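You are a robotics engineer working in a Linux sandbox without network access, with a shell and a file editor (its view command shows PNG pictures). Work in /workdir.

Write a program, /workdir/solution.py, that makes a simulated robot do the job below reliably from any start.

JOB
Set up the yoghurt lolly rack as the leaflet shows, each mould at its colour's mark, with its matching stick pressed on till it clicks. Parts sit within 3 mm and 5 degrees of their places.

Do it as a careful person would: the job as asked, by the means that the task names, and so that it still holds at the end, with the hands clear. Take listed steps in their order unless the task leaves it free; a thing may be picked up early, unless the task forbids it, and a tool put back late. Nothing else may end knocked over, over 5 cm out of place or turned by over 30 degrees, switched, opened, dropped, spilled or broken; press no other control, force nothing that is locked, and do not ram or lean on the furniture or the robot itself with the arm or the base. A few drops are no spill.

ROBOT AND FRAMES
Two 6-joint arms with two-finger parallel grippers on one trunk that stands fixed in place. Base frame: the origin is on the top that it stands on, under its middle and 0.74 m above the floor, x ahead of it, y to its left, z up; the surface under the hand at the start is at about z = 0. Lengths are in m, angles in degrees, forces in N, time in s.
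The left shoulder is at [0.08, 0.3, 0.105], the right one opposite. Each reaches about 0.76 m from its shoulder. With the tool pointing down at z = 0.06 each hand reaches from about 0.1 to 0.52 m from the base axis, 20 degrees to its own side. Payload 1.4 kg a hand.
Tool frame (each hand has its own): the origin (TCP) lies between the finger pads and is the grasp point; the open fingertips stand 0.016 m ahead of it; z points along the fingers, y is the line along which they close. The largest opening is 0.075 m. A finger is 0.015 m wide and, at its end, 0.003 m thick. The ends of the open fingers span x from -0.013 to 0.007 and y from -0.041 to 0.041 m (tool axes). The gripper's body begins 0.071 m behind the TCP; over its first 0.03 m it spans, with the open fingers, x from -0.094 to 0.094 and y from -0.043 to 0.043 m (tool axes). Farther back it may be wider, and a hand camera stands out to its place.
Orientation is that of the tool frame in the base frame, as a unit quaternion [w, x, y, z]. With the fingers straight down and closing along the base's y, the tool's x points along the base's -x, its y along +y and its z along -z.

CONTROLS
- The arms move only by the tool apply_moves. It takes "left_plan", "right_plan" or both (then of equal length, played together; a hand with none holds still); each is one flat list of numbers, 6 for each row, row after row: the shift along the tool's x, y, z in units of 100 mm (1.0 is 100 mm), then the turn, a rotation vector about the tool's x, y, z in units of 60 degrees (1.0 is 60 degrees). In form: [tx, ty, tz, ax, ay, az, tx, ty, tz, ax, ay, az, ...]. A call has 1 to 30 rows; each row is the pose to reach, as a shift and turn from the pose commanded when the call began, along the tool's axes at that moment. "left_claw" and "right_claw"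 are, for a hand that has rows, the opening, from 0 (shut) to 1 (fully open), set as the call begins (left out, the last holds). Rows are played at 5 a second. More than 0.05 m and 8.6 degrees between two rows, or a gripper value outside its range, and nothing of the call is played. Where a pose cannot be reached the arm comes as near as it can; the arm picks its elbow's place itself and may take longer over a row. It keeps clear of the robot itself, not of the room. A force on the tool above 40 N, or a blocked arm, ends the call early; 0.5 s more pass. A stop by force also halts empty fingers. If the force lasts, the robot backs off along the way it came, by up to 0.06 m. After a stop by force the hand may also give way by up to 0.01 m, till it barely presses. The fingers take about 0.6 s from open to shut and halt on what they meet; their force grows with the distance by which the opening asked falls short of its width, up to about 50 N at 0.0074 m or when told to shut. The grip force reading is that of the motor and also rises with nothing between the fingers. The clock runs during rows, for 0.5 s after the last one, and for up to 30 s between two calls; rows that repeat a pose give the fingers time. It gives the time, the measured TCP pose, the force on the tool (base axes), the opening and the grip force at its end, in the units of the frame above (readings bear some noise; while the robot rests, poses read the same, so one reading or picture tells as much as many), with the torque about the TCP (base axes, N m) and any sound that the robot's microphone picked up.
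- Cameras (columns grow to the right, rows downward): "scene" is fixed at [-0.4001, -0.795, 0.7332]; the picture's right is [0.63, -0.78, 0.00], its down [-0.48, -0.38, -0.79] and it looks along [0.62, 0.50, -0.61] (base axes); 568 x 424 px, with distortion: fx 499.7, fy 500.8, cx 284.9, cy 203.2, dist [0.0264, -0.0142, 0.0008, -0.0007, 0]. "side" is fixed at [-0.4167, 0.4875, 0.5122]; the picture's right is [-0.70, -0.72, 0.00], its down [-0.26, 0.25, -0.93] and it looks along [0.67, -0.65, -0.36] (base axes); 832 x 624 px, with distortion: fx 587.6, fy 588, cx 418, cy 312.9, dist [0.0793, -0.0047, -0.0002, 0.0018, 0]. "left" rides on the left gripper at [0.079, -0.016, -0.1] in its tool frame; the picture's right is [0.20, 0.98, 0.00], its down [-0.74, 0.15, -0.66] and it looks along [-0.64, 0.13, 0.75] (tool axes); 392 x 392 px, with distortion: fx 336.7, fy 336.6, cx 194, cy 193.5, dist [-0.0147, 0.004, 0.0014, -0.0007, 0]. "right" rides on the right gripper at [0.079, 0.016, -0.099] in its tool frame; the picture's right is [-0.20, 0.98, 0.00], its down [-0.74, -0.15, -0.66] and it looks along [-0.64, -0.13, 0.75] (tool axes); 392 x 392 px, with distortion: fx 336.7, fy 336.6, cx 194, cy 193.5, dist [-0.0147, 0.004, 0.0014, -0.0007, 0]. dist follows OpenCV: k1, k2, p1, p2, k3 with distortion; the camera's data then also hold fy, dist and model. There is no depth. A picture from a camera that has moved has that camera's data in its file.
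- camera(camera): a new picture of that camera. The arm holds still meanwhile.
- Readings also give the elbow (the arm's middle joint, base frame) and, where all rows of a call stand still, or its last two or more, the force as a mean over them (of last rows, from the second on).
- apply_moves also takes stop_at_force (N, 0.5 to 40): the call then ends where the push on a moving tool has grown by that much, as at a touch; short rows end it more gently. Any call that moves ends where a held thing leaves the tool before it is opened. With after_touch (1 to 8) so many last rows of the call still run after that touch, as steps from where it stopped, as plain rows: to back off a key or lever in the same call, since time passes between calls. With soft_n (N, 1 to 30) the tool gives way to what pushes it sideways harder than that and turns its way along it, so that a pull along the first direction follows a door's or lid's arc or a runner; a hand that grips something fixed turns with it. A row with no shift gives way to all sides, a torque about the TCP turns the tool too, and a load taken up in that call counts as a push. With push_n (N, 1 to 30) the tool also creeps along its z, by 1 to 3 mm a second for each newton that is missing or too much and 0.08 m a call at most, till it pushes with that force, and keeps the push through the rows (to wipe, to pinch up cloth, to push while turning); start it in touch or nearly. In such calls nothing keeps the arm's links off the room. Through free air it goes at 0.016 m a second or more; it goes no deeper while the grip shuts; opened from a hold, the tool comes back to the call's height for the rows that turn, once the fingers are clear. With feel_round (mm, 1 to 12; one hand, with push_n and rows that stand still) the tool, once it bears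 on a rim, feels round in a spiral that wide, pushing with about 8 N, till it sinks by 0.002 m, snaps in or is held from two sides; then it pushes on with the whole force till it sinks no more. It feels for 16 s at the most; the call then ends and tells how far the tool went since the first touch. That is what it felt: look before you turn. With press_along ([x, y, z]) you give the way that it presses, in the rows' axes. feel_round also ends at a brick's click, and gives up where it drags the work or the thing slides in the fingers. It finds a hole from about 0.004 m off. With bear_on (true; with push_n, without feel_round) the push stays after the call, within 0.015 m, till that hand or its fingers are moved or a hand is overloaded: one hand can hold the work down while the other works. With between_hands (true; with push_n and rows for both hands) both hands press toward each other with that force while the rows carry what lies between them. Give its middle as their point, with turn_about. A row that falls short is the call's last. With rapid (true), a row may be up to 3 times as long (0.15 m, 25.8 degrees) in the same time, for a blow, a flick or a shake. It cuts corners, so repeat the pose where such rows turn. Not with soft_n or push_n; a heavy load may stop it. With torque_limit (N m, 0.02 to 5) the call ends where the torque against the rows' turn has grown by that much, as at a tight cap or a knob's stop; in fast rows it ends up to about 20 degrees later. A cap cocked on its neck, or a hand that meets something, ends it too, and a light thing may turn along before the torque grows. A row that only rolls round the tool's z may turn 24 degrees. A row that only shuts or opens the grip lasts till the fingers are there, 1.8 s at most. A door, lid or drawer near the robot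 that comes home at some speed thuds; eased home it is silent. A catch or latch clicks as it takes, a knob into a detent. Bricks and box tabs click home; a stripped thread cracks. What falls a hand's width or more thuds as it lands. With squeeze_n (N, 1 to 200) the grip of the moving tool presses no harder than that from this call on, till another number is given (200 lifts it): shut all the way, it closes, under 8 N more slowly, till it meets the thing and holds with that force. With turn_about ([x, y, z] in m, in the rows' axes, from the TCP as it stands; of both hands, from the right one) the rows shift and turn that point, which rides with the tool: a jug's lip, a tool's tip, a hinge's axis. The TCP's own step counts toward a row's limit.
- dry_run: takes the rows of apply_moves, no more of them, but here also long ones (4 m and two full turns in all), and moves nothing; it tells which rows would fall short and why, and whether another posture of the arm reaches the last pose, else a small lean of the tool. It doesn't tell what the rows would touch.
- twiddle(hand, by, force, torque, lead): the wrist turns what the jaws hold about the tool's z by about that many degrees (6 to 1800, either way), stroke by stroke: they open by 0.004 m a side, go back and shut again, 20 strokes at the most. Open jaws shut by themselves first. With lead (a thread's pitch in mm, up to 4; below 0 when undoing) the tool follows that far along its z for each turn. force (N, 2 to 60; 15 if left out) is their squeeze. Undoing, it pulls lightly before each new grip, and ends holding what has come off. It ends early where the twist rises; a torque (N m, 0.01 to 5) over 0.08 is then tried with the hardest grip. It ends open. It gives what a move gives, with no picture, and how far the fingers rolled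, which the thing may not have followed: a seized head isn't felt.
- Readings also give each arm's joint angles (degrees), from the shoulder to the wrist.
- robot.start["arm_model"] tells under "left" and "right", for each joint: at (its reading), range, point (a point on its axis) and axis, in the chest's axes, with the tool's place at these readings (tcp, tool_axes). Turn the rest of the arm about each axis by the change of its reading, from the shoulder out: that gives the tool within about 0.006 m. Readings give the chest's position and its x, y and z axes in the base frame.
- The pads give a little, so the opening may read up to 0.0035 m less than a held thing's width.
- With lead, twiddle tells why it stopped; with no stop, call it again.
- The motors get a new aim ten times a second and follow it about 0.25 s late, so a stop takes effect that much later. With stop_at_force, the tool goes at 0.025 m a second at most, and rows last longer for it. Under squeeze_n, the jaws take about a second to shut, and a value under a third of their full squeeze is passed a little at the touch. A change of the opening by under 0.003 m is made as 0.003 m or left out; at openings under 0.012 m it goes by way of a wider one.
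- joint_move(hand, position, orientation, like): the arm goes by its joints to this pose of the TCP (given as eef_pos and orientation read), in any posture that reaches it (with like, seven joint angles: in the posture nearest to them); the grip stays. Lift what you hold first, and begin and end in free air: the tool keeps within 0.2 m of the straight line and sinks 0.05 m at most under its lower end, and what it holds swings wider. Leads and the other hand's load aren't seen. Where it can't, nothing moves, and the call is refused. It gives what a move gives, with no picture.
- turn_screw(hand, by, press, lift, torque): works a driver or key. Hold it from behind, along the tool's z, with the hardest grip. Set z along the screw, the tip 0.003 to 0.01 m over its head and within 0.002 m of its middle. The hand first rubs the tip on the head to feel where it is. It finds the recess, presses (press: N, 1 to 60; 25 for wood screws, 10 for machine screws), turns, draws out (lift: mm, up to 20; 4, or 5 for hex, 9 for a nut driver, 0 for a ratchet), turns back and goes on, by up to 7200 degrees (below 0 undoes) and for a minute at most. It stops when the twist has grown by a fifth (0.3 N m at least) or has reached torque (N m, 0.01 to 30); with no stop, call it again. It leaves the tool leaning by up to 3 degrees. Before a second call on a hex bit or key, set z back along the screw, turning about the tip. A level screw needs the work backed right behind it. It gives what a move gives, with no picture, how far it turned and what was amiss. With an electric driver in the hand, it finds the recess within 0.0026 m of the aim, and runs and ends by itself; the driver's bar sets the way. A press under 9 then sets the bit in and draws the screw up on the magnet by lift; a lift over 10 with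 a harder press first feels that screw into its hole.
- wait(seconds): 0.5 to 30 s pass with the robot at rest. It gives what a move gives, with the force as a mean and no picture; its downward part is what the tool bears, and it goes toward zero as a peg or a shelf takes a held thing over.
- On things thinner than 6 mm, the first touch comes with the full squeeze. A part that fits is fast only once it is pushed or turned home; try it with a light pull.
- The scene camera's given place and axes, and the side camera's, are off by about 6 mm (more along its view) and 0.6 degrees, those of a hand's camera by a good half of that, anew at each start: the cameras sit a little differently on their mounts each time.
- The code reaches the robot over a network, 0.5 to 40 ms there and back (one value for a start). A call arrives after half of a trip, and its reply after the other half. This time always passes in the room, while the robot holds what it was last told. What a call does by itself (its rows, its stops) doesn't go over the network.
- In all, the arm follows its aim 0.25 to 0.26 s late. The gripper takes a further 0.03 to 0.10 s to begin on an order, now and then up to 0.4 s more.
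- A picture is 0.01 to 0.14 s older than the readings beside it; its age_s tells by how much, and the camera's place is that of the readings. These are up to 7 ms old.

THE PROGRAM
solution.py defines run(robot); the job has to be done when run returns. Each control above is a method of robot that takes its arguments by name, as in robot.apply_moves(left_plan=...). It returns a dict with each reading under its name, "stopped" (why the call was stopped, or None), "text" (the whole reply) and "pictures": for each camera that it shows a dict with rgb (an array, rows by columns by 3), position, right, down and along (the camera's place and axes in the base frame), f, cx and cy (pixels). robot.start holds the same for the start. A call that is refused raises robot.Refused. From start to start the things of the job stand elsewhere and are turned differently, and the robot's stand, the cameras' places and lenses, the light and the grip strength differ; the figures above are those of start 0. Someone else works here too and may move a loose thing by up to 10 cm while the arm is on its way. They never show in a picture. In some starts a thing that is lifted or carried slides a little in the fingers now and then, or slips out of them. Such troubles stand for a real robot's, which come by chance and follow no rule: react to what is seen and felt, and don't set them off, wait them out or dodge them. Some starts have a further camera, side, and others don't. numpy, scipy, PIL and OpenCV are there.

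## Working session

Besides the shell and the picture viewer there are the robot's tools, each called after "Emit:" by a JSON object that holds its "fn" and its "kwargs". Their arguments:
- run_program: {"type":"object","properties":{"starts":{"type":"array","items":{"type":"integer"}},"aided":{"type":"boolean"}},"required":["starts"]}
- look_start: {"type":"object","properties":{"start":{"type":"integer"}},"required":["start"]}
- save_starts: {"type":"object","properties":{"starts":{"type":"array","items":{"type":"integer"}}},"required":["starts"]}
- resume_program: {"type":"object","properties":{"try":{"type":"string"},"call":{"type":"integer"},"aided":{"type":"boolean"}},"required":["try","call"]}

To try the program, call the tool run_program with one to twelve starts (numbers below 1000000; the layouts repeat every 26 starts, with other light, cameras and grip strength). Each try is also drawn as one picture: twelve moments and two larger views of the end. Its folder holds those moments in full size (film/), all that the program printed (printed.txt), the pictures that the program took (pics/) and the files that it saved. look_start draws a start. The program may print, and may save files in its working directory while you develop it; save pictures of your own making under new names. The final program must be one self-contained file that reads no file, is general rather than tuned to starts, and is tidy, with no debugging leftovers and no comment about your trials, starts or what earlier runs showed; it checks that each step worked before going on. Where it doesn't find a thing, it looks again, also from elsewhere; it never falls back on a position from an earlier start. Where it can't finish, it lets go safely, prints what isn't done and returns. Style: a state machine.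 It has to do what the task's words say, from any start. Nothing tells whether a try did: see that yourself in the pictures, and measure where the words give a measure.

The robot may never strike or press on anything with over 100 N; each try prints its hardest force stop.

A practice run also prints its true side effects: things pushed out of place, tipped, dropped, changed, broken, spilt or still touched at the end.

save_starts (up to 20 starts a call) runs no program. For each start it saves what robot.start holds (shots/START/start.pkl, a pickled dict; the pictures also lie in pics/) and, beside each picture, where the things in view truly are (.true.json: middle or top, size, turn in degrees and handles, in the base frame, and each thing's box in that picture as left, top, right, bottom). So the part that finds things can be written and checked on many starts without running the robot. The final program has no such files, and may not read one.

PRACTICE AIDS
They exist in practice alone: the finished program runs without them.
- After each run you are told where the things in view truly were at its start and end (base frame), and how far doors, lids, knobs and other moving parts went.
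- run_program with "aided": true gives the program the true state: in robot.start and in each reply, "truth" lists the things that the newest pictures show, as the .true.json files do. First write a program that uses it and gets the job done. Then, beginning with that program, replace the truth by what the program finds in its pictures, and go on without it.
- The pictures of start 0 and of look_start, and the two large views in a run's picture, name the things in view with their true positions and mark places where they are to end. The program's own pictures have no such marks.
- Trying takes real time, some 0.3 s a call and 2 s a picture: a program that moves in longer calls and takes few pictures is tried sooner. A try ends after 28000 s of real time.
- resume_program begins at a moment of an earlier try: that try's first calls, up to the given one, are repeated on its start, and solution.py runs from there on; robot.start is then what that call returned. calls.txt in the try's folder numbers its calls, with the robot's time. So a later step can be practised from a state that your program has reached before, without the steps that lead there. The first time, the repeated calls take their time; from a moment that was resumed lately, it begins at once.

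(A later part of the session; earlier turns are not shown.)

Emit:
{"fn": "run_program", "kwargs": {"starts": [127,128,129,131,132,134,136,138,140,141,142,143]}}

```text
start 127: the program ran to its end; ended at 870 s after 598 calls; force stops 0; side effects: none; picture: runs/030_start127/film.png
truly, at the start (base frame, m): rack base middle [0.283, -0.267, 0.033], turned -89.0 degrees; slotted plate middle [0.398, -0.232, 0.018], turned -96.0 degrees; lolly mould middle [0.242, 0.065, 0.043], turned 35.0 degrees; lolly mould middle [0.473, 0.084, 0.043], turned 78.0 degrees; lolly mould middle [0.092, -0.101, 0.043], turned -158.0 degrees; lolly mould middle [0.28, 0.003, 0.043], turned 11.0 degrees; lolly mould middle [0.342, 0.032, 0.043], turned -106.0 degrees; lolly stick middle [0.357, -0.553, 0.055], turned -99.0 degrees; lolly stick middle [0.135, -0.412, 0.018], turned -147.0 degrees; lolly stick middle [0.344, -0.642, 0.055], turned -99.0 degrees; lolly stick middle [0.168, -0.581, 0.018], turned -146.0 degrees; lolly stick middle [0.432, -0.53, 0.054], turned 37.0 degrees; plate rest middle [0.398, -0.232, 0.007], turned -96.0 degrees; leaflet middle [0.58, -0.25, 0.133], turned -88.0 degrees; stick block middle [0.35, -0.598, 0.028], turned -99.0 degrees
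truly, at the end (base frame, m): rack base middle [0.283, -0.267, 0.033], turned -89.0 degrees; slotted plate middle [0.284, -0.267, 0.054], turned -89.0 degrees; lolly mould middle [0.281, -0.139, 0.049], turned 91.0 degrees; lolly mould middle [0.282, -0.203, 0.049], turned 91.0 degrees; lolly mould middle [0.284, -0.267, 0.049], turned 91.0 degrees; lolly mould middle [0.284, -0.331, 0.049], turned -89.0 degrees; lolly mould middle [0.287, -0.396, 0.049], turned 91.0 degrees; lolly stick middle [0.281, -0.139, 0.084], turned -88.0 degrees; lolly stick middle [0.282, -0.203, 0.084], turned -88.0 degrees; lolly stick middle [0.284, -0.268, 0.084], turned -88.0 degrees; lolly stick middle [0.285, -0.331, 0.084], turned 92.0 degrees; lolly stick middle [0.287, -0.396, 0.084], turned 91.0 degrees; plate rest middle [0.398, -0.232, 0.007], turned -96.0 degrees; stick block middle [0.35, -0.598, 0.028], turned -99.0 degrees; leaflet middle [0.58, -0.25, 0.133], turned -88.0 degrees
take: the right arm was stopped: stopped in row 5 (right hand): the held thing left the tool; the commanded pose is now the measured one
carry: the yellow mould has slipped out of the hand
carry: the left arm was stopped: stopped in row 10 (left hand): the held thing left the tool; the commanded pose is now the measured one
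The rack is set up.

start 128: the program ran to its end; ended at 720 s after 508 calls; force stops 0; side effects: none; picture: runs/030_start128/film.png
truly, at the start (base frame, m): rack base middle [0.276, -0.241, 0.033], turned -93.0 degrees; slotted plate middle [0.396, -0.25, 0.018], turned -89.0 degrees; lolly mould middle [0.133, 0.123, 0.043], turned 60.0 degrees; lolly mould middle [0.276, 0.183, 0.043], turned 72.0 degrees; lolly mould middle [0.071, -0.088, 0.043], turned 44.0 degrees; lolly mould middle [0.341, 0.033, 0.043], turned -37.0 degrees; lolly mould middle [0.411, -0.006, 0.043], turned -64.0 degrees; lolly stick middle [0.339, -0.43, 0.021], turned 147.0 degrees; lolly stick middle [0.256, -0.543, 0.055], turned -92.0 degrees; lolly stick middle [0.322, -0.636, 0.055], turned -92.0 degrees; lolly stick middle [0.129, -0.519, 0.018], turned -169.0 degrees; lolly stick middle [0.438, -0.52, 0.018], turned 68.0 degrees; plate rest middle [0.395, -0.25, 0.007], turned -90.0 degrees; leaflet middle [0.561, -0.245, 0.133], turned -92.0 degrees; stick block middle [0.324, -0.591, 0.028], turned -92.0 degrees
truly, at the end (base frame, m): rack base middle [0.276, -0.241, 0.033], turned -93.0 degrees; slotted plate middle [0.276, -0.241, 0.054], turned -93.0 degrees; lolly mould middle [0.283, -0.114, 0.049], turned 87.0 degrees; lolly mould middle [0.28, -0.177, 0.049], turned 87.0 degrees; lolly mould middle [0.276, -0.24, 0.049], turned 87.0 degrees; lolly mould middle [0.273, -0.304, 0.049], turned -93.0 degrees; lolly mould middle [0.269, -0.369, 0.049], turned -94.0 degrees; lolly stick middle [0.283, -0.114, 0.084], turned -94.0 degrees; lolly stick middle [0.28, -0.177, 0.084], turned -93.0 degrees; lolly stick middle [0.276, -0.24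, 0.084], turned -93.0 degrees; lolly stick middle [0.273, -0.304, 0.084], turned 87.0 degrees; lolly stick middle [0.269, -0.368, 0.084], turned 86.0 degrees; stick block middle [0.324, -0.591, 0.028], turned -92.0 degrees; plate rest middle [0.395, -0.25, 0.007], turned -90.0 degrees; leaflet middle [0.561, -0.245, 0.133], turned -92.0 degrees
The rack is set up.

start 129: the program ran to its end; ended at 1235 s after 755 calls; force stops 0; side effects: none; picture: runs/030_start129/film.png
truly, at the start (base frame, m): rack base middle [0.297, -0.127, 0.033], turned -45.0 degrees; slotted plate middle [0.363, -0.041, 0.018], turned -43.0 degrees; lolly mould middle [0.075, 0.099, 0.043], turned -171.0 degrees; lolly mould middle [0.128, 0.214, 0.043], turned -51.0 degrees; lolly mould middle [0.018, -0.138, 0.012], turned 54.0 degrees; lolly mould middle [0.095, 0.005, 0.043], turned -137.0 degrees; lolly mould middle [0.185, 0.175, 0.043], turned 90.0 degrees; lolly stick middle [0.472, -0.286, 0.054], turned 128.0 degrees; lolly stick middle [0.225, -0.359, 0.018], turned 28.0 degrees; lolly stick middle [0.569, -0.371, 0.055], turned -45.0 degrees; lolly stick middle [0.413, -0.492, 0.018], turned -168.0 degrees; lolly stick middle [0.59, -0.209, 0.018], turned -166.0 degrees; stick block middle [0.537, -0.339, 0.028], turned -45.0 degrees; plate rest middle [0.363, -0.041, 0.007], turned -43.0 degrees; leaflet middle [0.519, 0.095, 0.133], turned -45.0 degrees
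truly, at the end (base frame, m): rack base middle [0.297, -0.127, 0.033], turned -45.0 degrees; slotted plate middle [0.298, -0.127, 0.054], turned -45.0 degrees; lolly mould middle [0.207, -0.037, 0.049], turned 135.0 degrees; lolly mould middle [0.252, -0.083, 0.049], turned -45.0 degrees; lolly mould middle [0.298, -0.127, 0.049], turned 135.0 degrees; lolly mould middle [0.343, -0.172, 0.049], turned 135.0 degrees; lolly mould middle [0.389, -0.218, 0.049], turned -45.0 degrees; lolly stick middle [0.207, -0.037, 0.084], turned 136.0 degrees; lolly stick middle [0.253, -0.083, 0.084], turned 135.0 degrees; lolly stick middle [0.298, -0.127, 0.085], turned -45.0 degrees; lolly stick middle [0.343, -0.172, 0.084], turned -45.0 degrees; lolly stick middle [0.389, -0.218, 0.084], turned 135.0 degrees; stick block middle [0.537, -0.339, 0.028], turned -45.0 degrees; plate rest middle [0.363, -0.041, 0.007], turned -43.0 degrees; leaflet middle [0.519, 0.095, 0.133], turned -45.0 degrees
take: the hand met something on its way to the yellow mould
take: the hand met something on its way to the yellow mould
reach: the orange stick is not where it was
reach: the brown stick is not where it was
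reach: the brown stick is not where it was
reach: the brown stick is not where it was
reach: the brown stick is not where it was
reach: the brown stick is not where it was
reach: the brown stick is not where it was
reach: the brown stick is not where it was
reach: the brown stick is not where it was
reach: the brown stick is not where it was
reach: the brown stick is not where it was
reach: the brown stick is not where it was
reach: the brown stick is not where it was
The rack is set up.

start 131: the program ran to its end; ended at 861 s after 554 calls; force stops 0; side effects: none; picture: runs/030_start131/film.png
truly, at the start (base frame, m): rack base middle [0.239, -0.167, 0.033], turned -96.0 degrees; slotted plate middle [0.377, -0.172, 0.018], turned -87.0 degrees; lolly mould middle [0.111, 0.147, 0.043], turned -18.0 degrees; lolly mould middle [0.314, 0.234, 0.043], turned -175.0 degrees; lolly mould middle [0.117, 0.048, 0.043], turned -114.0 degrees; lolly mould middle [0.241, 0.121, 0.043], turned 20.0 degrees; lolly mould middle [0.321, 0.132, 0.043], turned 150.0 degrees; lolly stick middle [0.29, -0.425, 0.055], turned -90.0 degrees; lolly stick middle [0.107, -0.451, 0.018], turned 44.0 degrees; lolly stick middle [0.356, -0.613, 0.018], turned 76.0 degrees; lolly stick middle [0.1, -0.58, 0.018], turned 18.0 degrees; lolly stick middle [0.36, -0.425, 0.055], turned -90.0 degrees; plate rest middle [0.377, -0.172, 0.007], turned -87.0 degrees; stick block middle [0.29, -0.47, 0.028], turned -90.0 degrees; leaflet middle [0.563, -0.071, 0.133], turned -86.0 degrees
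truly, at the end (base frame, m): rack base middle [0.239, -0.167, 0.033], turned -96.0 degrees; slotted plate middle [0.239, -0.166, 0.054], turned -97.0 degrees; lolly mould middle [0.254, -0.039, 0.049], turned -96.0 degrees; lolly mould middle [0.247, -0.103, 0.049], turned 84.0 degrees; lolly mould middle [0.239, -0.166, 0.049], turned -96.0 degrees; lolly mould middle [0.232, -0.23, 0.049], turned -97.0 degrees; lolly mould middle [0.224, -0.294, 0.049], turned 82.0 degrees; lolly stick middle [0.254, -0.038, 0.084], turned 84.0 degrees; lolly stick middle [0.247, -0.103, 0.084], turned 84.0 degrees; lolly stick middle [0.239, -0.167, 0.084], turned -96.0 degrees; lolly stick middle [0.232, -0.23, 0.084], turned 83.0 degrees; lolly stick middle [0.224, -0.294, 0.084], turned 83.0 degrees; stick block middle [0.29, -0.47, 0.028], turned -90.0 degrees; plate rest middle [0.376, -0.172, 0.007], turned -87.0 degrees
carry: the right arm was stopped: stopped in row 4 (right hand): the held thing left the tool; the commanded pose is now the measured one
carry: the plate has slipped out of the hand
The rack is set up.

start 132: the program ran to its end; ended at 736 s after 501 calls; force stops 0; side effects: none; picture: runs/030_start132/film.png
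truly, at the start (base frame, m): rack base middle [0.285, -0.243, 0.033], turned -89.0 degrees; slotted plate middle [0.392, -0.219, 0.018], turned -91.0 degrees; lolly mould middle [0.2, 0.099, 0.043], turned -120.0 degrees; lolly mould middle [0.156, 0.17, 0.043], turned -5.0 degrees; lolly mould middle [0.152, -0.023, 0.043], turned 165.0 degrees; lolly mould middle [0.278, 0.006, 0.043], turned -26.0 degrees; lolly mould middle [0.38, 0.034, 0.043], turned 163.0 degrees; lolly stick middle [0.304, -0.487, 0.055], turned -91.0 degrees; lolly stick middle [0.064, -0.469, 0.018], turned -53.0 degrees; lolly stick middle [0.264, -0.732, 0.018], turned 161.0 degrees; lolly stick middle [0.092, -0.59, 0.018], turned -88.0 degrees; lolly stick middle [0.406, -0.492, 0.054], turned 23.0 degrees; plate rest middle [0.392, -0.219, 0.007], turned -91.0 degrees; leaflet middle [0.555, -0.299, 0.133], turned -90.0 degrees; stick block middle [0.304, -0.532, 0.028], turned -91.0 degrees
truly, at the end (base frame, m): rack base middle [0.285, -0.243, 0.033], turned -89.0 degrees; slotted plate middle [0.286, -0.244, 0.054], turned -89.0 degrees; lolly mould middle [0.283, -0.115, 0.049], turned -89.0 degrees; lolly mould middle [0.284, -0.18, 0.049], turned -89.0 degrees; lolly mould middle [0.285, -0.244, 0.049], turned 91.0 degrees; lolly mould middle [0.287, -0.307, 0.049], turned -89.0 degrees; lolly mould middle [0.289, -0.372, 0.049], turned 91.0 degrees; lolly stick middle [0.283, -0.115, 0.084], turned -88.0 degrees; lolly stick middle [0.284, -0.179, 0.084], turned 92.0 degrees; lolly stick middle [0.285, -0.245, 0.084], turned 91.0 degrees; lolly stick middle [0.287, -0.308, 0.084], turned 91.0 degrees; lolly stick middle [0.289, -0.372, 0.084], turned 91.0 degrees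; stick block middle [0.304, -0.532, 0.028], turned -91.0 degrees; plate rest middle [0.392, -0.219, 0.007], turned -91.0 degrees; leaflet middle [0.555, -0.299, 0.133], turned -90.0 degrees
The rack is set up.

start 134: the program ran to its end; ended at 695 s after 482 calls; force stops 0; side effects: none; picture: runs/030_start134/film.png
truly, at the start (base frame, m): rack base middle [0.276, 0.083, 0.033], turned -93.0 degrees; slotted plate middle [0.401, 0.051, 0.018], turned -92.0 degrees; lolly mould middle [0.21, 0.415, 0.043], turned -73.0 degrees; lolly mould middle [0.417, 0.426, 0.043], turned -81.0 degrees; lolly mould middle [0.134, 0.177, 0.043], turned 171.0 degrees; lolly mould middle [0.277, 0.369, 0.043], turned -12.0 degrees; lolly mould middle [0.421, 0.282, 0.043], turned 81.0 degrees; lolly stick middle [0.29, -0.225, 0.055], turned -90.0 degrees; lolly stick middle [0.147, -0.243, 0.014], turned -33.0 degrees; lolly stick middle [0.343, -0.354, 0.053], turned -50.0 degrees; lolly stick middle [0.24, -0.452, 0.018], turned -34.0 degrees; lolly stick middle [0.554, -0.184, 0.018], turned -35.0 degrees; stick block middle [0.29, -0.27, 0.028], turned -90.0 degrees; leaflet middle [0.571, 0.126, 0.133], turned -92.0 degrees; plate rest middle [0.401, 0.051, 0.007], turned -92.0 degrees
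truly, at the end (base frame, m): rack base middle [0.276, 0.083, 0.033], turned -93.0 degrees; slotted plate middle [0.276, 0.082, 0.054], turned -93.0 degrees; lolly mould middle [0.284, 0.21, 0.049], turned -93.0 degrees; lolly mould middle [0.279, 0.147, 0.049], turned -93.0 degrees; lolly mould middle [0.275, 0.082, 0.049], turned 87.0 degrees; lolly mould middle [0.272, 0.018, 0.049], turned -93.0 degrees; lolly mould middle [0.269, -0.045, 0.049], turned 87.0 degrees; lolly stick middle [0.283, 0.209, 0.084], turned -94.0 degrees; lolly stick middle [0.279, 0.148, 0.084], turned 87.0 degrees; lolly stick middle [0.275, 0.082, 0.085], turned 87.0 degrees; lolly stick middle [0.272, 0.019, 0.084], turned 87.0 degrees; lolly stick middle [0.269, -0.045, 0.084], turned 88.0 degrees; stick block middle [0.29, -0.27, 0.028], turned -90.0 degrees
The rack is set up.

start 136: the program ran to its end; ended at 840 s after 562 calls; force stops 0; side effects: none; picture: runs/030_start136/film.png
truly, at the start (base frame, m): rack base middle [0.201, -0.101, 0.033], turned -96.0 degrees; slotted plate middle [0.348, -0.064, 0.018], turned -96.0 degrees; lolly mould middle [0.217, 0.363, 0.043], turned 26.0 degrees; lolly mould middle [0.322, 0.384, 0.043], turned -10.0 degrees; lolly mould middle [0.185, 0.162, 0.043], turned -4.0 degrees; lolly mould middle [0.351, 0.171, 0.043], turned -136.0 degrees; lolly mould middle [0.269, 0.278, 0.043], turned -19.0 degrees; lolly stick middle [0.389, -0.33, 0.055], turned -87.0 degrees; lolly stick middle [0.259, -0.381, 0.021], turned -24.0 degrees; lolly stick middle [0.393, -0.42, 0.055], turned -87.0 degrees; lolly stick middle [0.309, -0.564, 0.018], turned 62.0 degrees; lolly stick middle [0.492, -0.375,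 0.054], turned -46.0 degrees; stick block middle [0.391, -0.375, 0.028], turned -87.0 degrees; leaflet middle [0.581, -0.011, 0.133], turned -91.0 degrees; plate rest middle [0.348, -0.064, 0.007], turned -96.0 degrees
truly, at the end (base frame, m): rack base middle [0.201, -0.101, 0.033], turned -96.0 degrees; slotted plate middle [0.202, -0.102, 0.054], turned -96.0 degrees; lolly mould middle [0.214, 0.026, 0.049], turned 85.0 degrees; lolly mould middle [0.208, -0.037, 0.049], turned -97.0 degrees; lolly mould middle [0.202, -0.102, 0.049], turned -95.0 degrees; lolly mould middle [0.195, -0.166, 0.049], turned 84.0 degrees; lolly mould middle [0.189, -0.228, 0.049], turned -96.0 degrees; lolly stick middle [0.214, 0.026, 0.084], turned -95.0 degrees; lolly stick middle [0.208, -0.038, 0.084], turned 83.0 degrees; lolly stick middle [0.202, -0.101, 0.085], turned 85.0 degrees; lolly stick middle [0.195, -0.166, 0.084], turned 84.0 degrees; lolly stick middle [0.189, -0.228, 0.084], turned -95.0 degrees; stick block middle [0.391, -0.375, 0.028], turned -87.0 degrees; plate rest middle [0.348, -0.064, 0.007], turned -96.0 degrees
take: the right arm was stopped: stopped in row 5 (right hand): the held thing left the tool; the commanded pose is now the measured one
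carry: the blue mould has slipped out of the hand
The rack is set up.

start 138: the program ran to its end; ended at 919 s after 627 calls; force stops 0; side effects: none; picture: runs/030_start138/film.png
truly, at the start (base frame, m): rack base middle [0.216, -0.191, 0.033], turned -88.0 degrees; slotted plate middle [0.341, -0.158, 0.018], turned -92.0 degrees; lolly mould middle [0.274, 0.272, 0.043], turned -65.0 degrees; lolly mould middle [0.325, 0.076, 0.043], turned 39.0 degrees; lolly mould middle [0.142, 0.067, 0.043], turned -151.0 degrees; lolly mould middle [0.214, 0.075, 0.043], turned 106.0 degrees; lolly mould middle [0.445, 0.141, 0.043], turned -57.0 degrees; lolly stick middle [0.363, -0.487, 0.055], turned -96.0 degrees; lolly stick middle [0.116, -0.406, 0.021], turned 101.0 degrees; lolly stick middle [0.128, -0.68, 0.018], turned -176.0 degrees; lolly stick middle [-0.02, -0.412, 0.018], turned 48.0 degrees; lolly stick middle [0.445, -0.461, 0.054], turned 163.0 degrees; leaflet middle [0.507, -0.193, 0.133], turned -87.0 degrees; plate rest middle [0.341, -0.158, 0.007], turned -92.0 degrees; stick block middle [0.358, -0.532, 0.028], turned -96.0 degrees
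truly, at the end (base frame, m): rack base middle [0.216, -0.191, 0.033], turned -88.0 degrees; slotted plate middle [0.216, -0.191, 0.054], turned -89.0 degrees; lolly mould middle [0.213, -0.063, 0.049], turned -89.0 degrees; lolly mould middle [0.214, -0.127, 0.049], turned 91.0 degrees; lolly mould middle [0.216, -0.191, 0.049], turned 92.0 degrees; lolly mould middle [0.219, -0.255, 0.049], turned 91.0 degrees; lolly mould middle [0.219, -0.318, 0.049], turned -89.0 degrees; lolly stick middle [0.213, -0.062, 0.084], turned 91.0 degrees; lolly stick middle [0.214, -0.127, 0.084], turned -88.0 degrees; lolly stick middle [0.216, -0.192, 0.084], turned 92.0 degrees; lolly stick middle [0.218, -0.255, 0.084], turned 92.0 degrees; lolly stick middle [0.219, -0.319, 0.085], turned 91.0 degrees; stick block middle [0.358, -0.532, 0.028], turned -96.0 degrees; plate rest middle [0.341, -0.158, 0.007], turned -92.0 degrees; leaflet middle [0.507, -0.193, 0.133], turned -87.0 degrees
The rack is set up.

start 140: the program ran to its end; ended at 1225 s after 740 calls; force stops 1, the hardest at 64 N; side effects: none; picture: runs/030_start140/film.png
truly, at the start (base frame, m): rack base middle [0.196, -0.186, 0.033], turned -90.0 degrees; slotted plate middle [0.329, -0.052, 0.018], turned -89.0 degrees; lolly mould middle [0.157, 0.173, 0.012], turned 51.0 degrees; lolly mould middle [0.47, 0.177, 0.043], turned 178.0 degrees; lolly mould middle [0.101, 0.006, 0.043], turned -110.0 degrees; lolly mould middle [0.159, 0.083, 0.043], turned 41.0 degrees; lolly mould middle [0.42, 0.037, 0.043], turned 121.0 degrees; lolly stick middle [0.328, -0.343, 0.014], turned -47.0 degrees; lolly stick middle [0.22, -0.425, 0.055], turned -90.0 degrees; lolly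 stick middle [0.338, -0.655, 0.021], turned 175.0 degrees; lolly stick middle [0.107, -0.473, 0.018], turned 48.0 degrees; lolly stick middle [0.453, -0.402, 0.018], turned 97.0 degrees; stick block middle [0.29, -0.47, 0.028], turned -90.0 degrees; leaflet middle [0.571, -0.137, 0.133], turned -94.0 degrees; plate rest middle [0.329, -0.052, 0.007], turned -89.0 degrees
truly, at the end (base frame, m): rack base middle [0.196, -0.186, 0.033], turned -90.0 degrees; slotted plate middle [0.196, -0.187, 0.054], turned -90.0 degrees; lolly mould middle [0.196, -0.058, 0.049], turned 90.0 degrees; lolly mould middle [0.196, -0.122, 0.049], turned 90.0 degrees; lolly mould middle [0.196, -0.186, 0.049], turned -90.0 degrees; lolly mould middle [0.195, -0.25, 0.049], turned 90.0 degrees; lolly mould middle [0.195, -0.314, 0.049], turned 90.0 degrees; lolly stick middle [0.196, -0.058, 0.084], turned -90.0 degrees; lolly stick middle [0.196, -0.122, 0.084], turned 89.0 degrees; lolly stick middle [0.195, -0.187, 0.085], turned -90.0 degrees; lolly stick middle [0.21, -0.244, 0.094], turned -112.0 degrees; lolly stick middle [0.196, -0.314, 0.084], turned 89.0 degrees; stick block middle [0.29, -0.47, 0.028], turned -90.0 degrees; plate rest middle [0.329, -0.052, 0.007], turned -89.0 degrees; leaflet middle [0.571, -0.137, 0.133], turned -94.0 degrees
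lower: the brown mould did not go in
carry: the right arm was stopped: stopped in row 4 (right hand): the held thing left the tool; the commanded pose is now the measured one
reach: the right arm was stopped: stopped in row 4 (right hand): the force on the tool passed its limit at 64 N (the readings are from after the stop) (hand on the robot's body); the commanded pose is now the measured one
align: the brown mould does not sit right
carry: no way to move the brown stick
carry: no way to move the brown stick
carry: no way to move the brown stick
carry: no way to move the brown stick
carry: no way to move the brown stick
locate: no way to move the brown mould
locate: no way to move the brown mould
locate: no way to move the brown mould
locate: no way to move the brown mould
locate: no way to move the brown mould
locate: no way to move the brown mould
Not done: brown mould, brown stick

start 141: the program ran to its end; ended at 1053 s after 680 calls; force stops 0; side effects: none; picture: runs/030_start141/film.png
truly, at the start (base frame, m): rack base middle [0.264, -0.268, 0.033], turned 119.0 degrees; slotted plate middle [0.442, -0.134, 0.018], turned -38.0 degrees; lolly mould middle [0.006, 0.139, 0.043], turned -24.0 degrees; lolly mould middle [0.113, 0.138, 0.043], turned -165.0 degrees; lolly mould middle [0.104, -0.07, 0.043], turned -136.0 degrees; lolly mould middle [0.174, -0.021, 0.043], turned 110.0 degrees; lolly mould middle [0.276, 0.155, 0.043], turned 40.0 degrees; lolly stick middle [0.576, -0.378, 0.055], turned -45.0 degrees; lolly stick middle [0.507, -0.456, 0.053], turned -60.0 degrees; lolly stick middle [0.698, -0.508, 0.018], turned -59.0 degrees; lolly stick middle [0.494, -0.594, 0.018], turned -141.0 degrees; lolly stick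 middle [0.756, -0.24, 0.018], turned -127.0 degrees; plate rest middle [0.442, -0.134, 0.007], turned -38.0 degrees; stick block middle [0.608, -0.41, 0.028], turned -45.0 degrees; leaflet middle [0.566, 0.018, 0.133], turned -48.0 degrees
truly, at the end (base frame, m): rack base middle [0.264, -0.268, 0.033], turned 119.0 degrees; slotted plate middle [0.264, -0.267, 0.054], turned -61.0 degrees; lolly mould middle [0.202, -0.155, 0.049], turned -61.0 degrees; lolly mould middle [0.233, -0.211, 0.049], turned 119.0 degrees; lolly mould middle [0.263, -0.268, 0.049], turned 119.0 degrees; lolly mould middle [0.295, -0.323, 0.049], turned -61.0 degrees; lolly mould middle [0.325, -0.38, 0.049], turned -61.0 degrees; lolly stick middle [0.202, -0.155, 0.085], turned 119.0 degrees; lolly stick middle [0.233, -0.211, 0.084], turned -61.0 degrees; lolly stick middle [0.264, -0.268, 0.084], turned 119.0 degrees; lolly stick middle [0.295, -0.324, 0.084], turned 119.0 degrees; lolly stick middle [0.325, -0.379, 0.084], turned 119.0 degrees; plate rest middle [0.442, -0.135, 0.007], turned -38.0 degrees; stick block middle [0.608, -0.41, 0.028], turned -45.0 degrees
locate: no way to move the yellow stick
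locate: no way to move the blue stick
reach: the yellow stick is not where it was
The rack is set up.

start 142: the program ran to its end; ended at 851 s after 569 calls; force stops 0; side effects: none; picture: runs/030_start142/film.png
truly, at the start (base frame, m): rack base middle [0.22, -0.217, 0.033], turned 98.0 degrees; slotted plate middle [0.365, -0.193, 0.018], turned -96.0 degrees; lolly mould middle [0.135, 0.153, 0.043], turned -8.0 degrees; lolly mould middle [0.367, 0.112, 0.043], turned -96.0 degrees; lolly mould middle [0.167, 0.028, 0.043], turned -20.0 degrees; lolly mould middle [0.236, 0.089, 0.043], turned -94.0 degrees; lolly mould middle [0.368, 0.037, 0.043], turned 92.0 degrees; lolly stick middle [0.343, -0.544, 0.055], turned -80.0 degrees; lolly stick middle [0.104, -0.491, 0.018], turned 27.0 degrees; lolly stick middle [0.335, -0.675, 0.054], turned 56.0 degrees; lolly stick middle [0.05, -0.617, 0.018], turned -104.0 degrees; lolly stick middle [0.508, -0.582, 0.014], turned -79.0 degrees; leaflet middle [0.555, -0.27, 0.133], turned -91.0 degrees; plate rest middle [0.365, -0.193, 0.007], turned -96.0 degrees; stick block middle [0.351, -0.589, 0.028], turned -80.0 degrees
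truly, at the end (base frame, m): rack base middle [0.22, -0.217, 0.033], turned 98.0 degrees; slotted plate middle [0.22, -0.217, 0.054], turned -82.0 degrees; lolly mould middle [0.202, -0.09, 0.049], turned -82.0 degrees; lolly mould middle [0.211, -0.153, 0.049], turned -82.0 degrees; lolly mould middle [0.221, -0.217, 0.049], turned -82.0 degrees; lolly mould middle [0.229, -0.28, 0.049], turned 98.0 degrees; lolly mould middle [0.238, -0.343, 0.049], turned -82.0 degrees; lolly stick middle [0.202, -0.09, 0.084], turned 98.0 degrees; lolly stick middle [0.211, -0.153, 0.084], turned 97.0 degrees; lolly stick middle [0.22, -0.217, 0.084], turned 98.0 degrees; lolly stick middle [0.229, -0.28, 0.085], turned 98.0 degrees; lolly stick middle [0.238, -0.343, 0.084], turned -81.0 degrees; stick block middle [0.351, -0.589, 0.028], turned -80.0 degrees; plate rest middle [0.365, -0.193, 0.007], turned -96.0 degrees; leaflet middle [0.555, -0.27, 0.133], turned -91.0 degrees
take: the pink mould did not come up
The rack is set up.

start 143: the program ran to its end; ended at 823 s after 560 calls; force stops 0; side effects: none; picture: runs/030_start143/film.png
truly, at the start (base frame, m): rack base middle [0.381, -0.207, 0.033], turned -46.0 degrees; slotted plate middle [0.49, -0.131, 0.018], turned -45.0 degrees; lolly mould middle [0.017, -0.172, 0.043], turned 0.0 degrees; lolly mould middle [0.114, 0.163, 0.043], turned -51.0 degrees; lolly mould middle [0.108, -0.067, 0.043], turned 6.0 degrees; lolly mould middle [0.212, -0.02, 0.043], turned -168.0 degrees; lolly mould middle [0.257, 0.025, 0.043], turned -66.0 degrees; lolly stick middle [0.576, -0.378, 0.055], turned -45.0 degrees; lolly stick middle [0.351, -0.424, 0.018], turned -116.0 degrees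; lolly stick middle [0.667, -0.465, 0.054], turned -157.0 degrees; lolly stick middle [0.578, -0.542, 0.018], turned -103.0 degrees; lolly stick middle [0.722, -0.272, 0.018], turned -136.0 degrees; leaflet middle [0.564, 0.029, 0.133], turned -43.0 degrees; stick block middle [0.608, -0.41, 0.028], turned -45.0 degrees
truly, at the end (base frame, m): rack base middle [0.381, -0.207, 0.033], turned -46.0 degrees; slotted plate middle [0.382, -0.207, 0.054], turned -46.0 degrees; lolly mould middle [0.293, -0.115, 0.049], turned 134.0 degrees; lolly mould middle [0.337, -0.161, 0.049], turned 134.0 degrees; lolly mould middle [0.381, -0.206, 0.049], turned -46.0 degrees; lolly mould middle [0.426, -0.252, 0.049], turned 134.0 degrees; lolly mould middle [0.471, -0.298, 0.049], turned 134.0 degrees; lolly stick middle [0.293, -0.116, 0.085], turned -46.0 degrees; lolly stick middle [0.337, -0.162, 0.084], turned 134.0 degrees; lolly stick middle [0.382, -0.206, 0.085], turned -46.0 degrees; lolly stick middle [0.426, -0.253, 0.084], turned 135.0 degrees; lolly stick middle [0.471, -0.298, 0.084], turned 135.0 degrees; plate rest middle [0.49, -0.131, 0.007], turned -45.0 degrees; stick block middle [0.608, -0.41, 0.028], turned -45.0 degrees
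The rack is set up.
```

View /workdir/runs/030_start140/film.png

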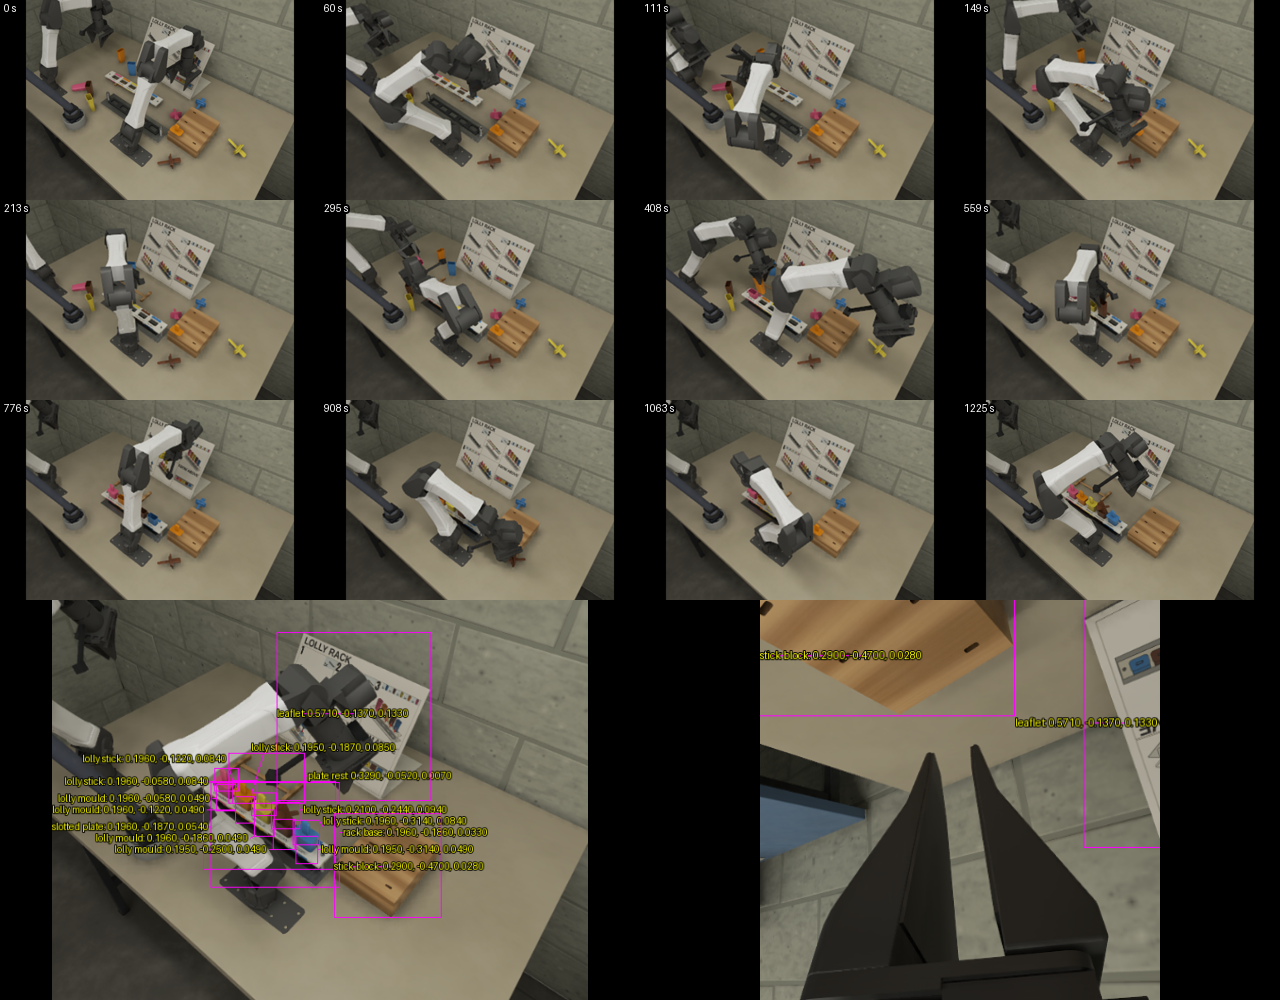

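```bash
cd /workdir; ls runs/030_start140 runs/030_start140/pics | head -20; ls runs/030_start140/pics | wc -l; head -5 runs/030_start140/calls.txt; grep -n "stopp\|snap\|thud\|leant" runs/030_start140/calls.txt | cut -c1-220; cat dev/hooks.py dev/snap.py
```

```text
runs/030_start140:
calls.txt
film
film.png
pics
printed.txt
solution.py

runs/030_start140/pics:
000_left.json
000_left.png
000_right.json
000_right.png
000_scene.json
000_scene.png
000_side.json
000_side.png
001_left.json
001_left.png
002_right.json
386
1 1.3 s camera
2 1.5 s camera
3 3.8 s apply_moves
4 5.9 s apply_moves
5 10.0 s apply_moves


# ---- development only: everything goes to files, little to the reply ----
import pickle, time, traceback, os, builtins
_T = open('trace.txt', 'w'); _LOG = []; _JOB = []
def print(*a):
    builtins.print(len(_LOG) - 1, *a, file=_T, flush=True)
_now = lambda: len(_LOG) - 1
class Logged:
    def __init__(s, robot):
        s.robot, s.start, s.Refused = robot, robot.start, robot.Refused; _LOG.append(('start', {}, robot.start))
    def __getattr__(s, name):
        f = getattr(s.robot, name)
        def call(**k):
            r = f(**k); c = dict(r)
            c['pictures'] = {n: {**p, 'rgb': cv2.imencode('.png', np.ascontiguousarray(p['rgb']))[1]} for n, p in r.get('pictures', {}).items()}
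            _LOG.append((name, k, c)); return r
        return call
def _wrap(name):
    f = getattr(Job, name)
    def g(s):
        print('>', name, s.thing and s.thing.name, s.arm and s.arm.side[0], _LOG[-1][2].get('time_s')); return f(s)
    g.__name__ = name; setattr(Job, name, g)
for _n in 'wake survey locate reach take carry align lower ease loosen press release recover inspect finish shove'.split():
    if hasattr(Job, _n): _wrap(_n)
def run(robot):
    r = Logged(robot); t = time.time(); c = time.process_time(); job = None
    try: job = Job(r); job.run()
    except Exception: print(traceback.format_exc()); builtins.print(traceback.format_exc()[-400:])
    finally:
        pickle.dump(_LOG, open('log.pkl', 'wb')); pickle.dump(_SNAP, open('snap.pkl', 'wb'))
        builtins.print('fitted', job and sum(t.fitted for t in job.world.things), 'calls', len(_LOG), 'wall %.0f cpu %.0f' % (time.time() - t, time.process_time() - c))


_SNAP = []; _FITS = []
_follow = World.follow
def _f(w, view, thing, fit):
    old = thing.pose; r = _follow(w, view, thing, fit)
    if r: print('followed', thing.name, (to_twist(inverse(old) @ thing.pose) / spread(1, 1)).round(1), round(fit.share, 2), round(thing.fit.share, 2))
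    return r
World.follow = _f
_accept = Finder.accept
def _a(s, guesses):
    old = {t: t.place for t in s.world.things}; r = _accept(s, guesses)
    for t in s.world.things:
        if t.place is not old[t]: print('found', t.name, t.pose[:3, 3].round(3), 'up %.2f' % t.pose[2, 2], old[t] and 'moved %.0f' % (1000 * difference(t.pose, old[t].pose)[0]))
    return r
Finder.accept = _a
def _note(name):
    f = getattr(World, name)
    def g(w, view, thing):
        fit = f(w, view, thing)
        if fit.count >= 16: _FITS.append(dict(name=thing.name, count=fit.count, share=fit.share, showing=fit.showing, surprise=fit.surprise, good=thing.shown_in(view), pixels=fit.pixels.astype(np.float16), pose=fit.pose, view=id(view)))
        return fit
    setattr(World, name, g)
_note('sight'); _note('sight_held')
_update = World.update
def _u(w, view):
    _FITS.clear(); _update(w, view)
    _SNAP.append(dict(call=_now(), side=view.arm.side, gap=view.gap, errors=[a.errors for a in w.arms], q=[a.q for a in w.arms], camera=view.pose, fits=list(_FITS),
        things={t.name: dict(pose=t.pose, held=bool(t.holder), lost=t.lost, fitted=t.fitted, grip=t.grip) for t in w.things if t.place or t.holder}))
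World.update = _u
```

```bash
cd /workdir && cat > dev/pics.py <<'EOF'
import sys,glob,cv2,numpy as np
run,cols,zoom,a,b=sys.argv[1],int(sys.argv[2]),float(sys.argv[3]),int(sys.argv[4]),int(sys.argv[5])
calls=[l.split() for l in open(f'/workdir/runs/{run}/calls.txt')]
cams=[c for c in calls if c[3]=='camera']
ims=[]
for i in range(a,b+1):
    f=glob.glob(f'/workdir/runs/{run}/pics/{i:03d}_*.png')
    if not f:continue
    im=cv2.resize(cv2.imread(f[0]),None,fx=zoom,fy=zoom,interpolation=cv2.INTER_AREA)
    cv2.putText(im,f"{i}{f[0].split('_')[-1][0]} c{cams[i-1][0]} {float(cams[i-1][1]):.0f}s",(3,14),0,0.45,(0,255,255),1)
    ims.append(im)
while len(ims)%cols:ims.append(0*ims[0])
cv2.imwrite('/workdir/tmp/a.png',np.vstack([np.hstack(ims[i:i+cols]) for i in range(0,len(ims),cols)]))
EOF
ls runs/030_start140/pics | tail -2; python dev/pics.py 030_start140 8 0.5 140 189
```

```text
792_right.json
792_right.png
```

View /workdir/tmp/a.png

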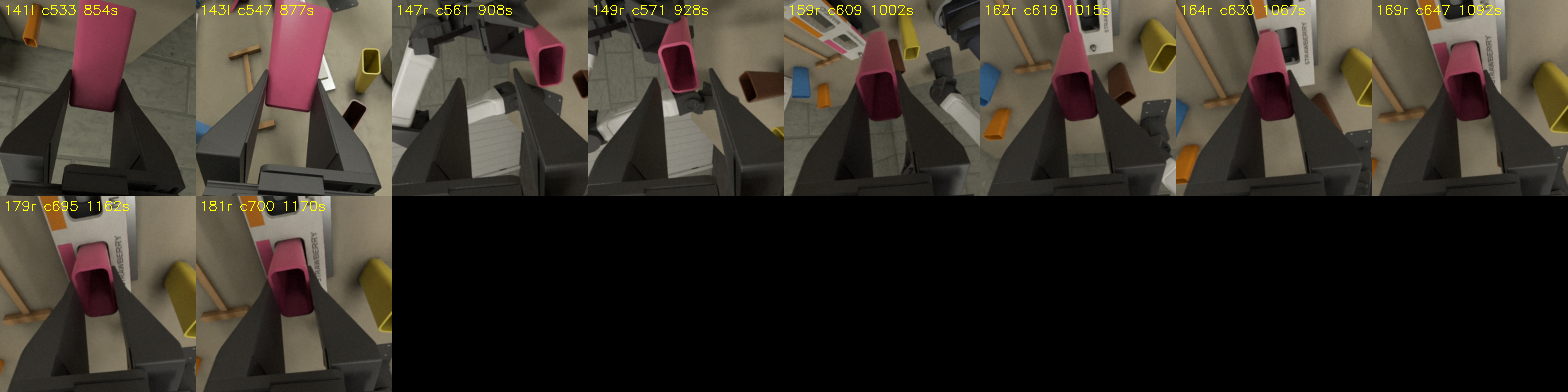

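```bash
cd /workdir && cat > dev/pics.py <<'EOF'
import sys,glob,cv2,numpy as np
run,cols,zoom,a,b=sys.argv[1],int(sys.argv[2]),float(sys.argv[3]),int(sys.argv[4]),int(sys.argv[5])
calls=[l.split() for l in open(f'/workdir/runs/{run}/calls.txt')]
cams=[c for c in calls if c[3]=='camera']
fs=[f for f in sorted(glob.glob(f'/workdir/runs/{run}/pics/*.png'),key=lambda f:int(f.split('/')[-1].split('_')[0])) if '/000_' not in f]
assert len(fs)==len(cams),(len(fs),len(cams))
ims=[]
for f,c in zip(fs,cams):
    if not a<=int(c[0])<=b:continue
    im=cv2.resize(cv2.imread(f),None,fx=zoom,fy=zoom,interpolation=cv2.INTER_AREA)
    cv2.putText(im,f"{f.split('_')[-1][0]} c{c[0]} {float(c[1]):.0f}s",(3,14),0,0.45,(0,255,255),1)
    ims.append(im)
while len(ims)%cols:ims.append(0*ims[0])
cv2.imwrite('/workdir/tmp/a.png',np.vstack([np.hstack(ims[i:i+cols]) for i in range(0,len(ims),cols)]))
EOF
python dev/pics.py 030_start140 8 0.5 560 740
```

```text
(no output)
```

View /workdir/tmp/a.png

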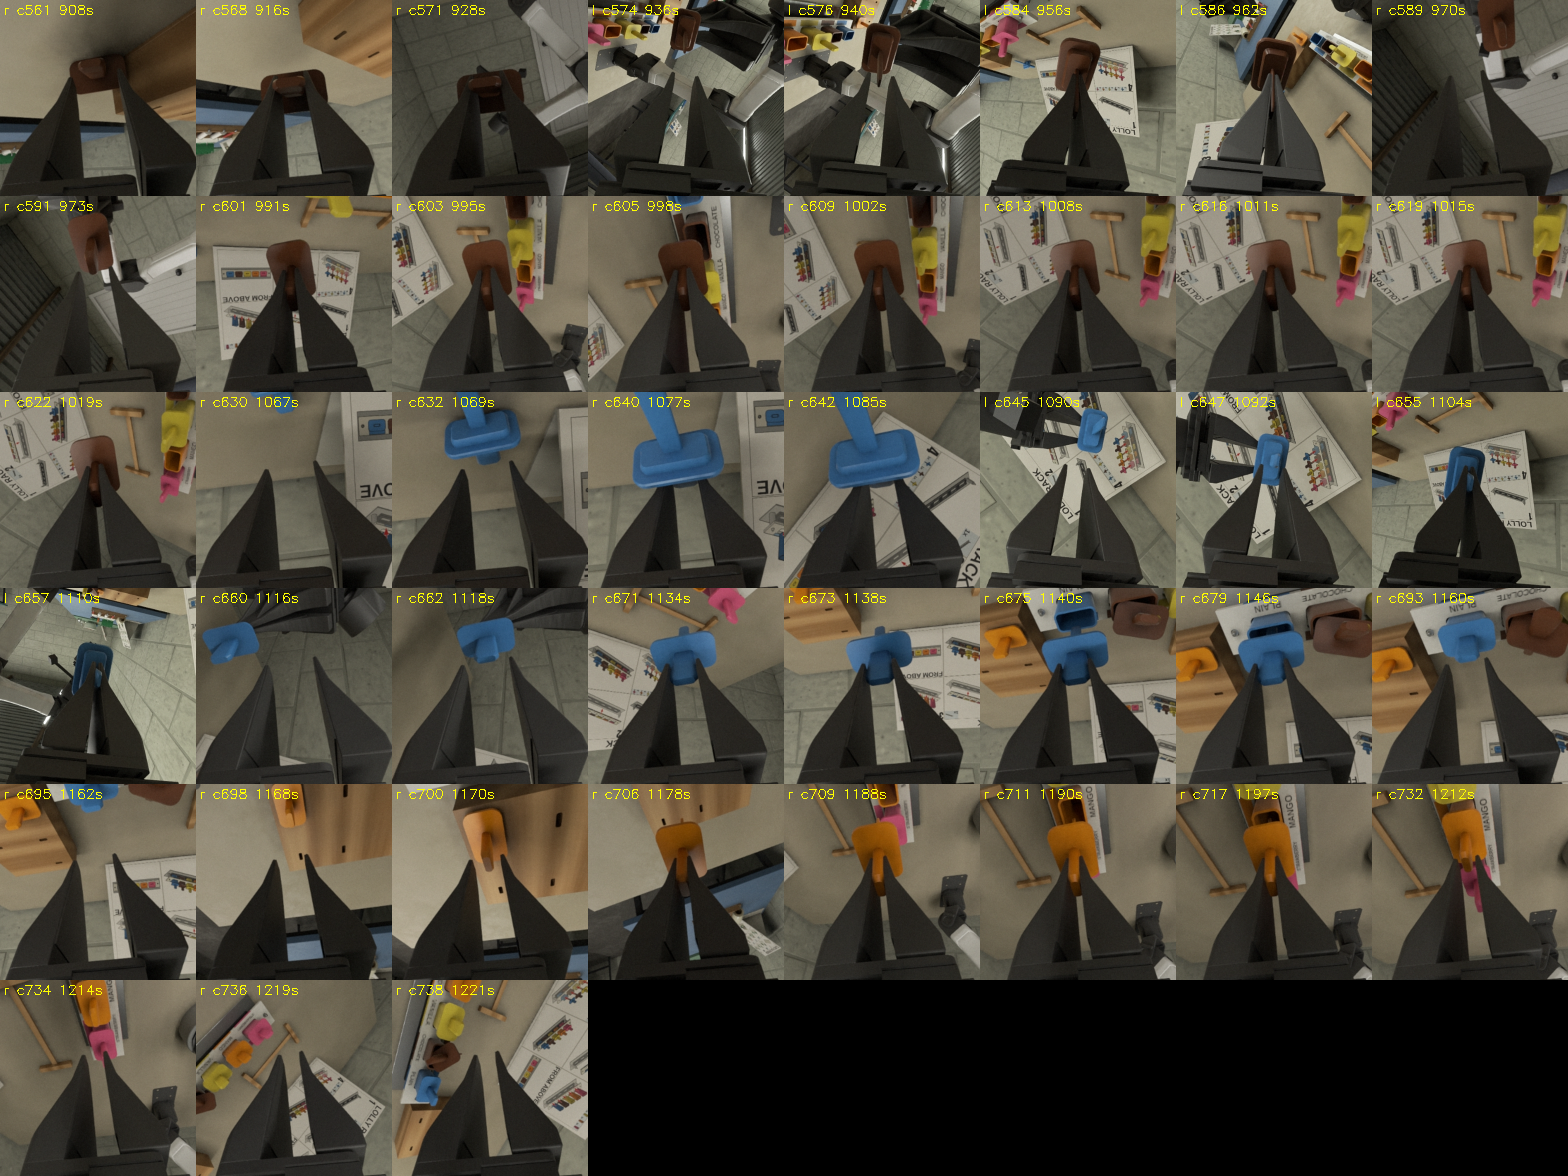

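```bash
cd /workdir && python dev/pics.py 030_start140 10 0.4 290 560; cat runs/030_start140/pics/792_right.json | head -c 900
```

```text
{"position": [0.0667, -0.1391, 0.3619], "right": [0.6994, 0.3901, 0.5988], "down": [0.0627, -0.8682, 0.4924], "along": [0.712, -0.3068, -0.6317], "f": 336.7, "cx": 194.0, "cy": 193.5, "fy": 336.6, "dist": [-0.0147, 0.004, 0.0014, -0.0007, 0], "model": "radial", "age_s": 0.041}
```

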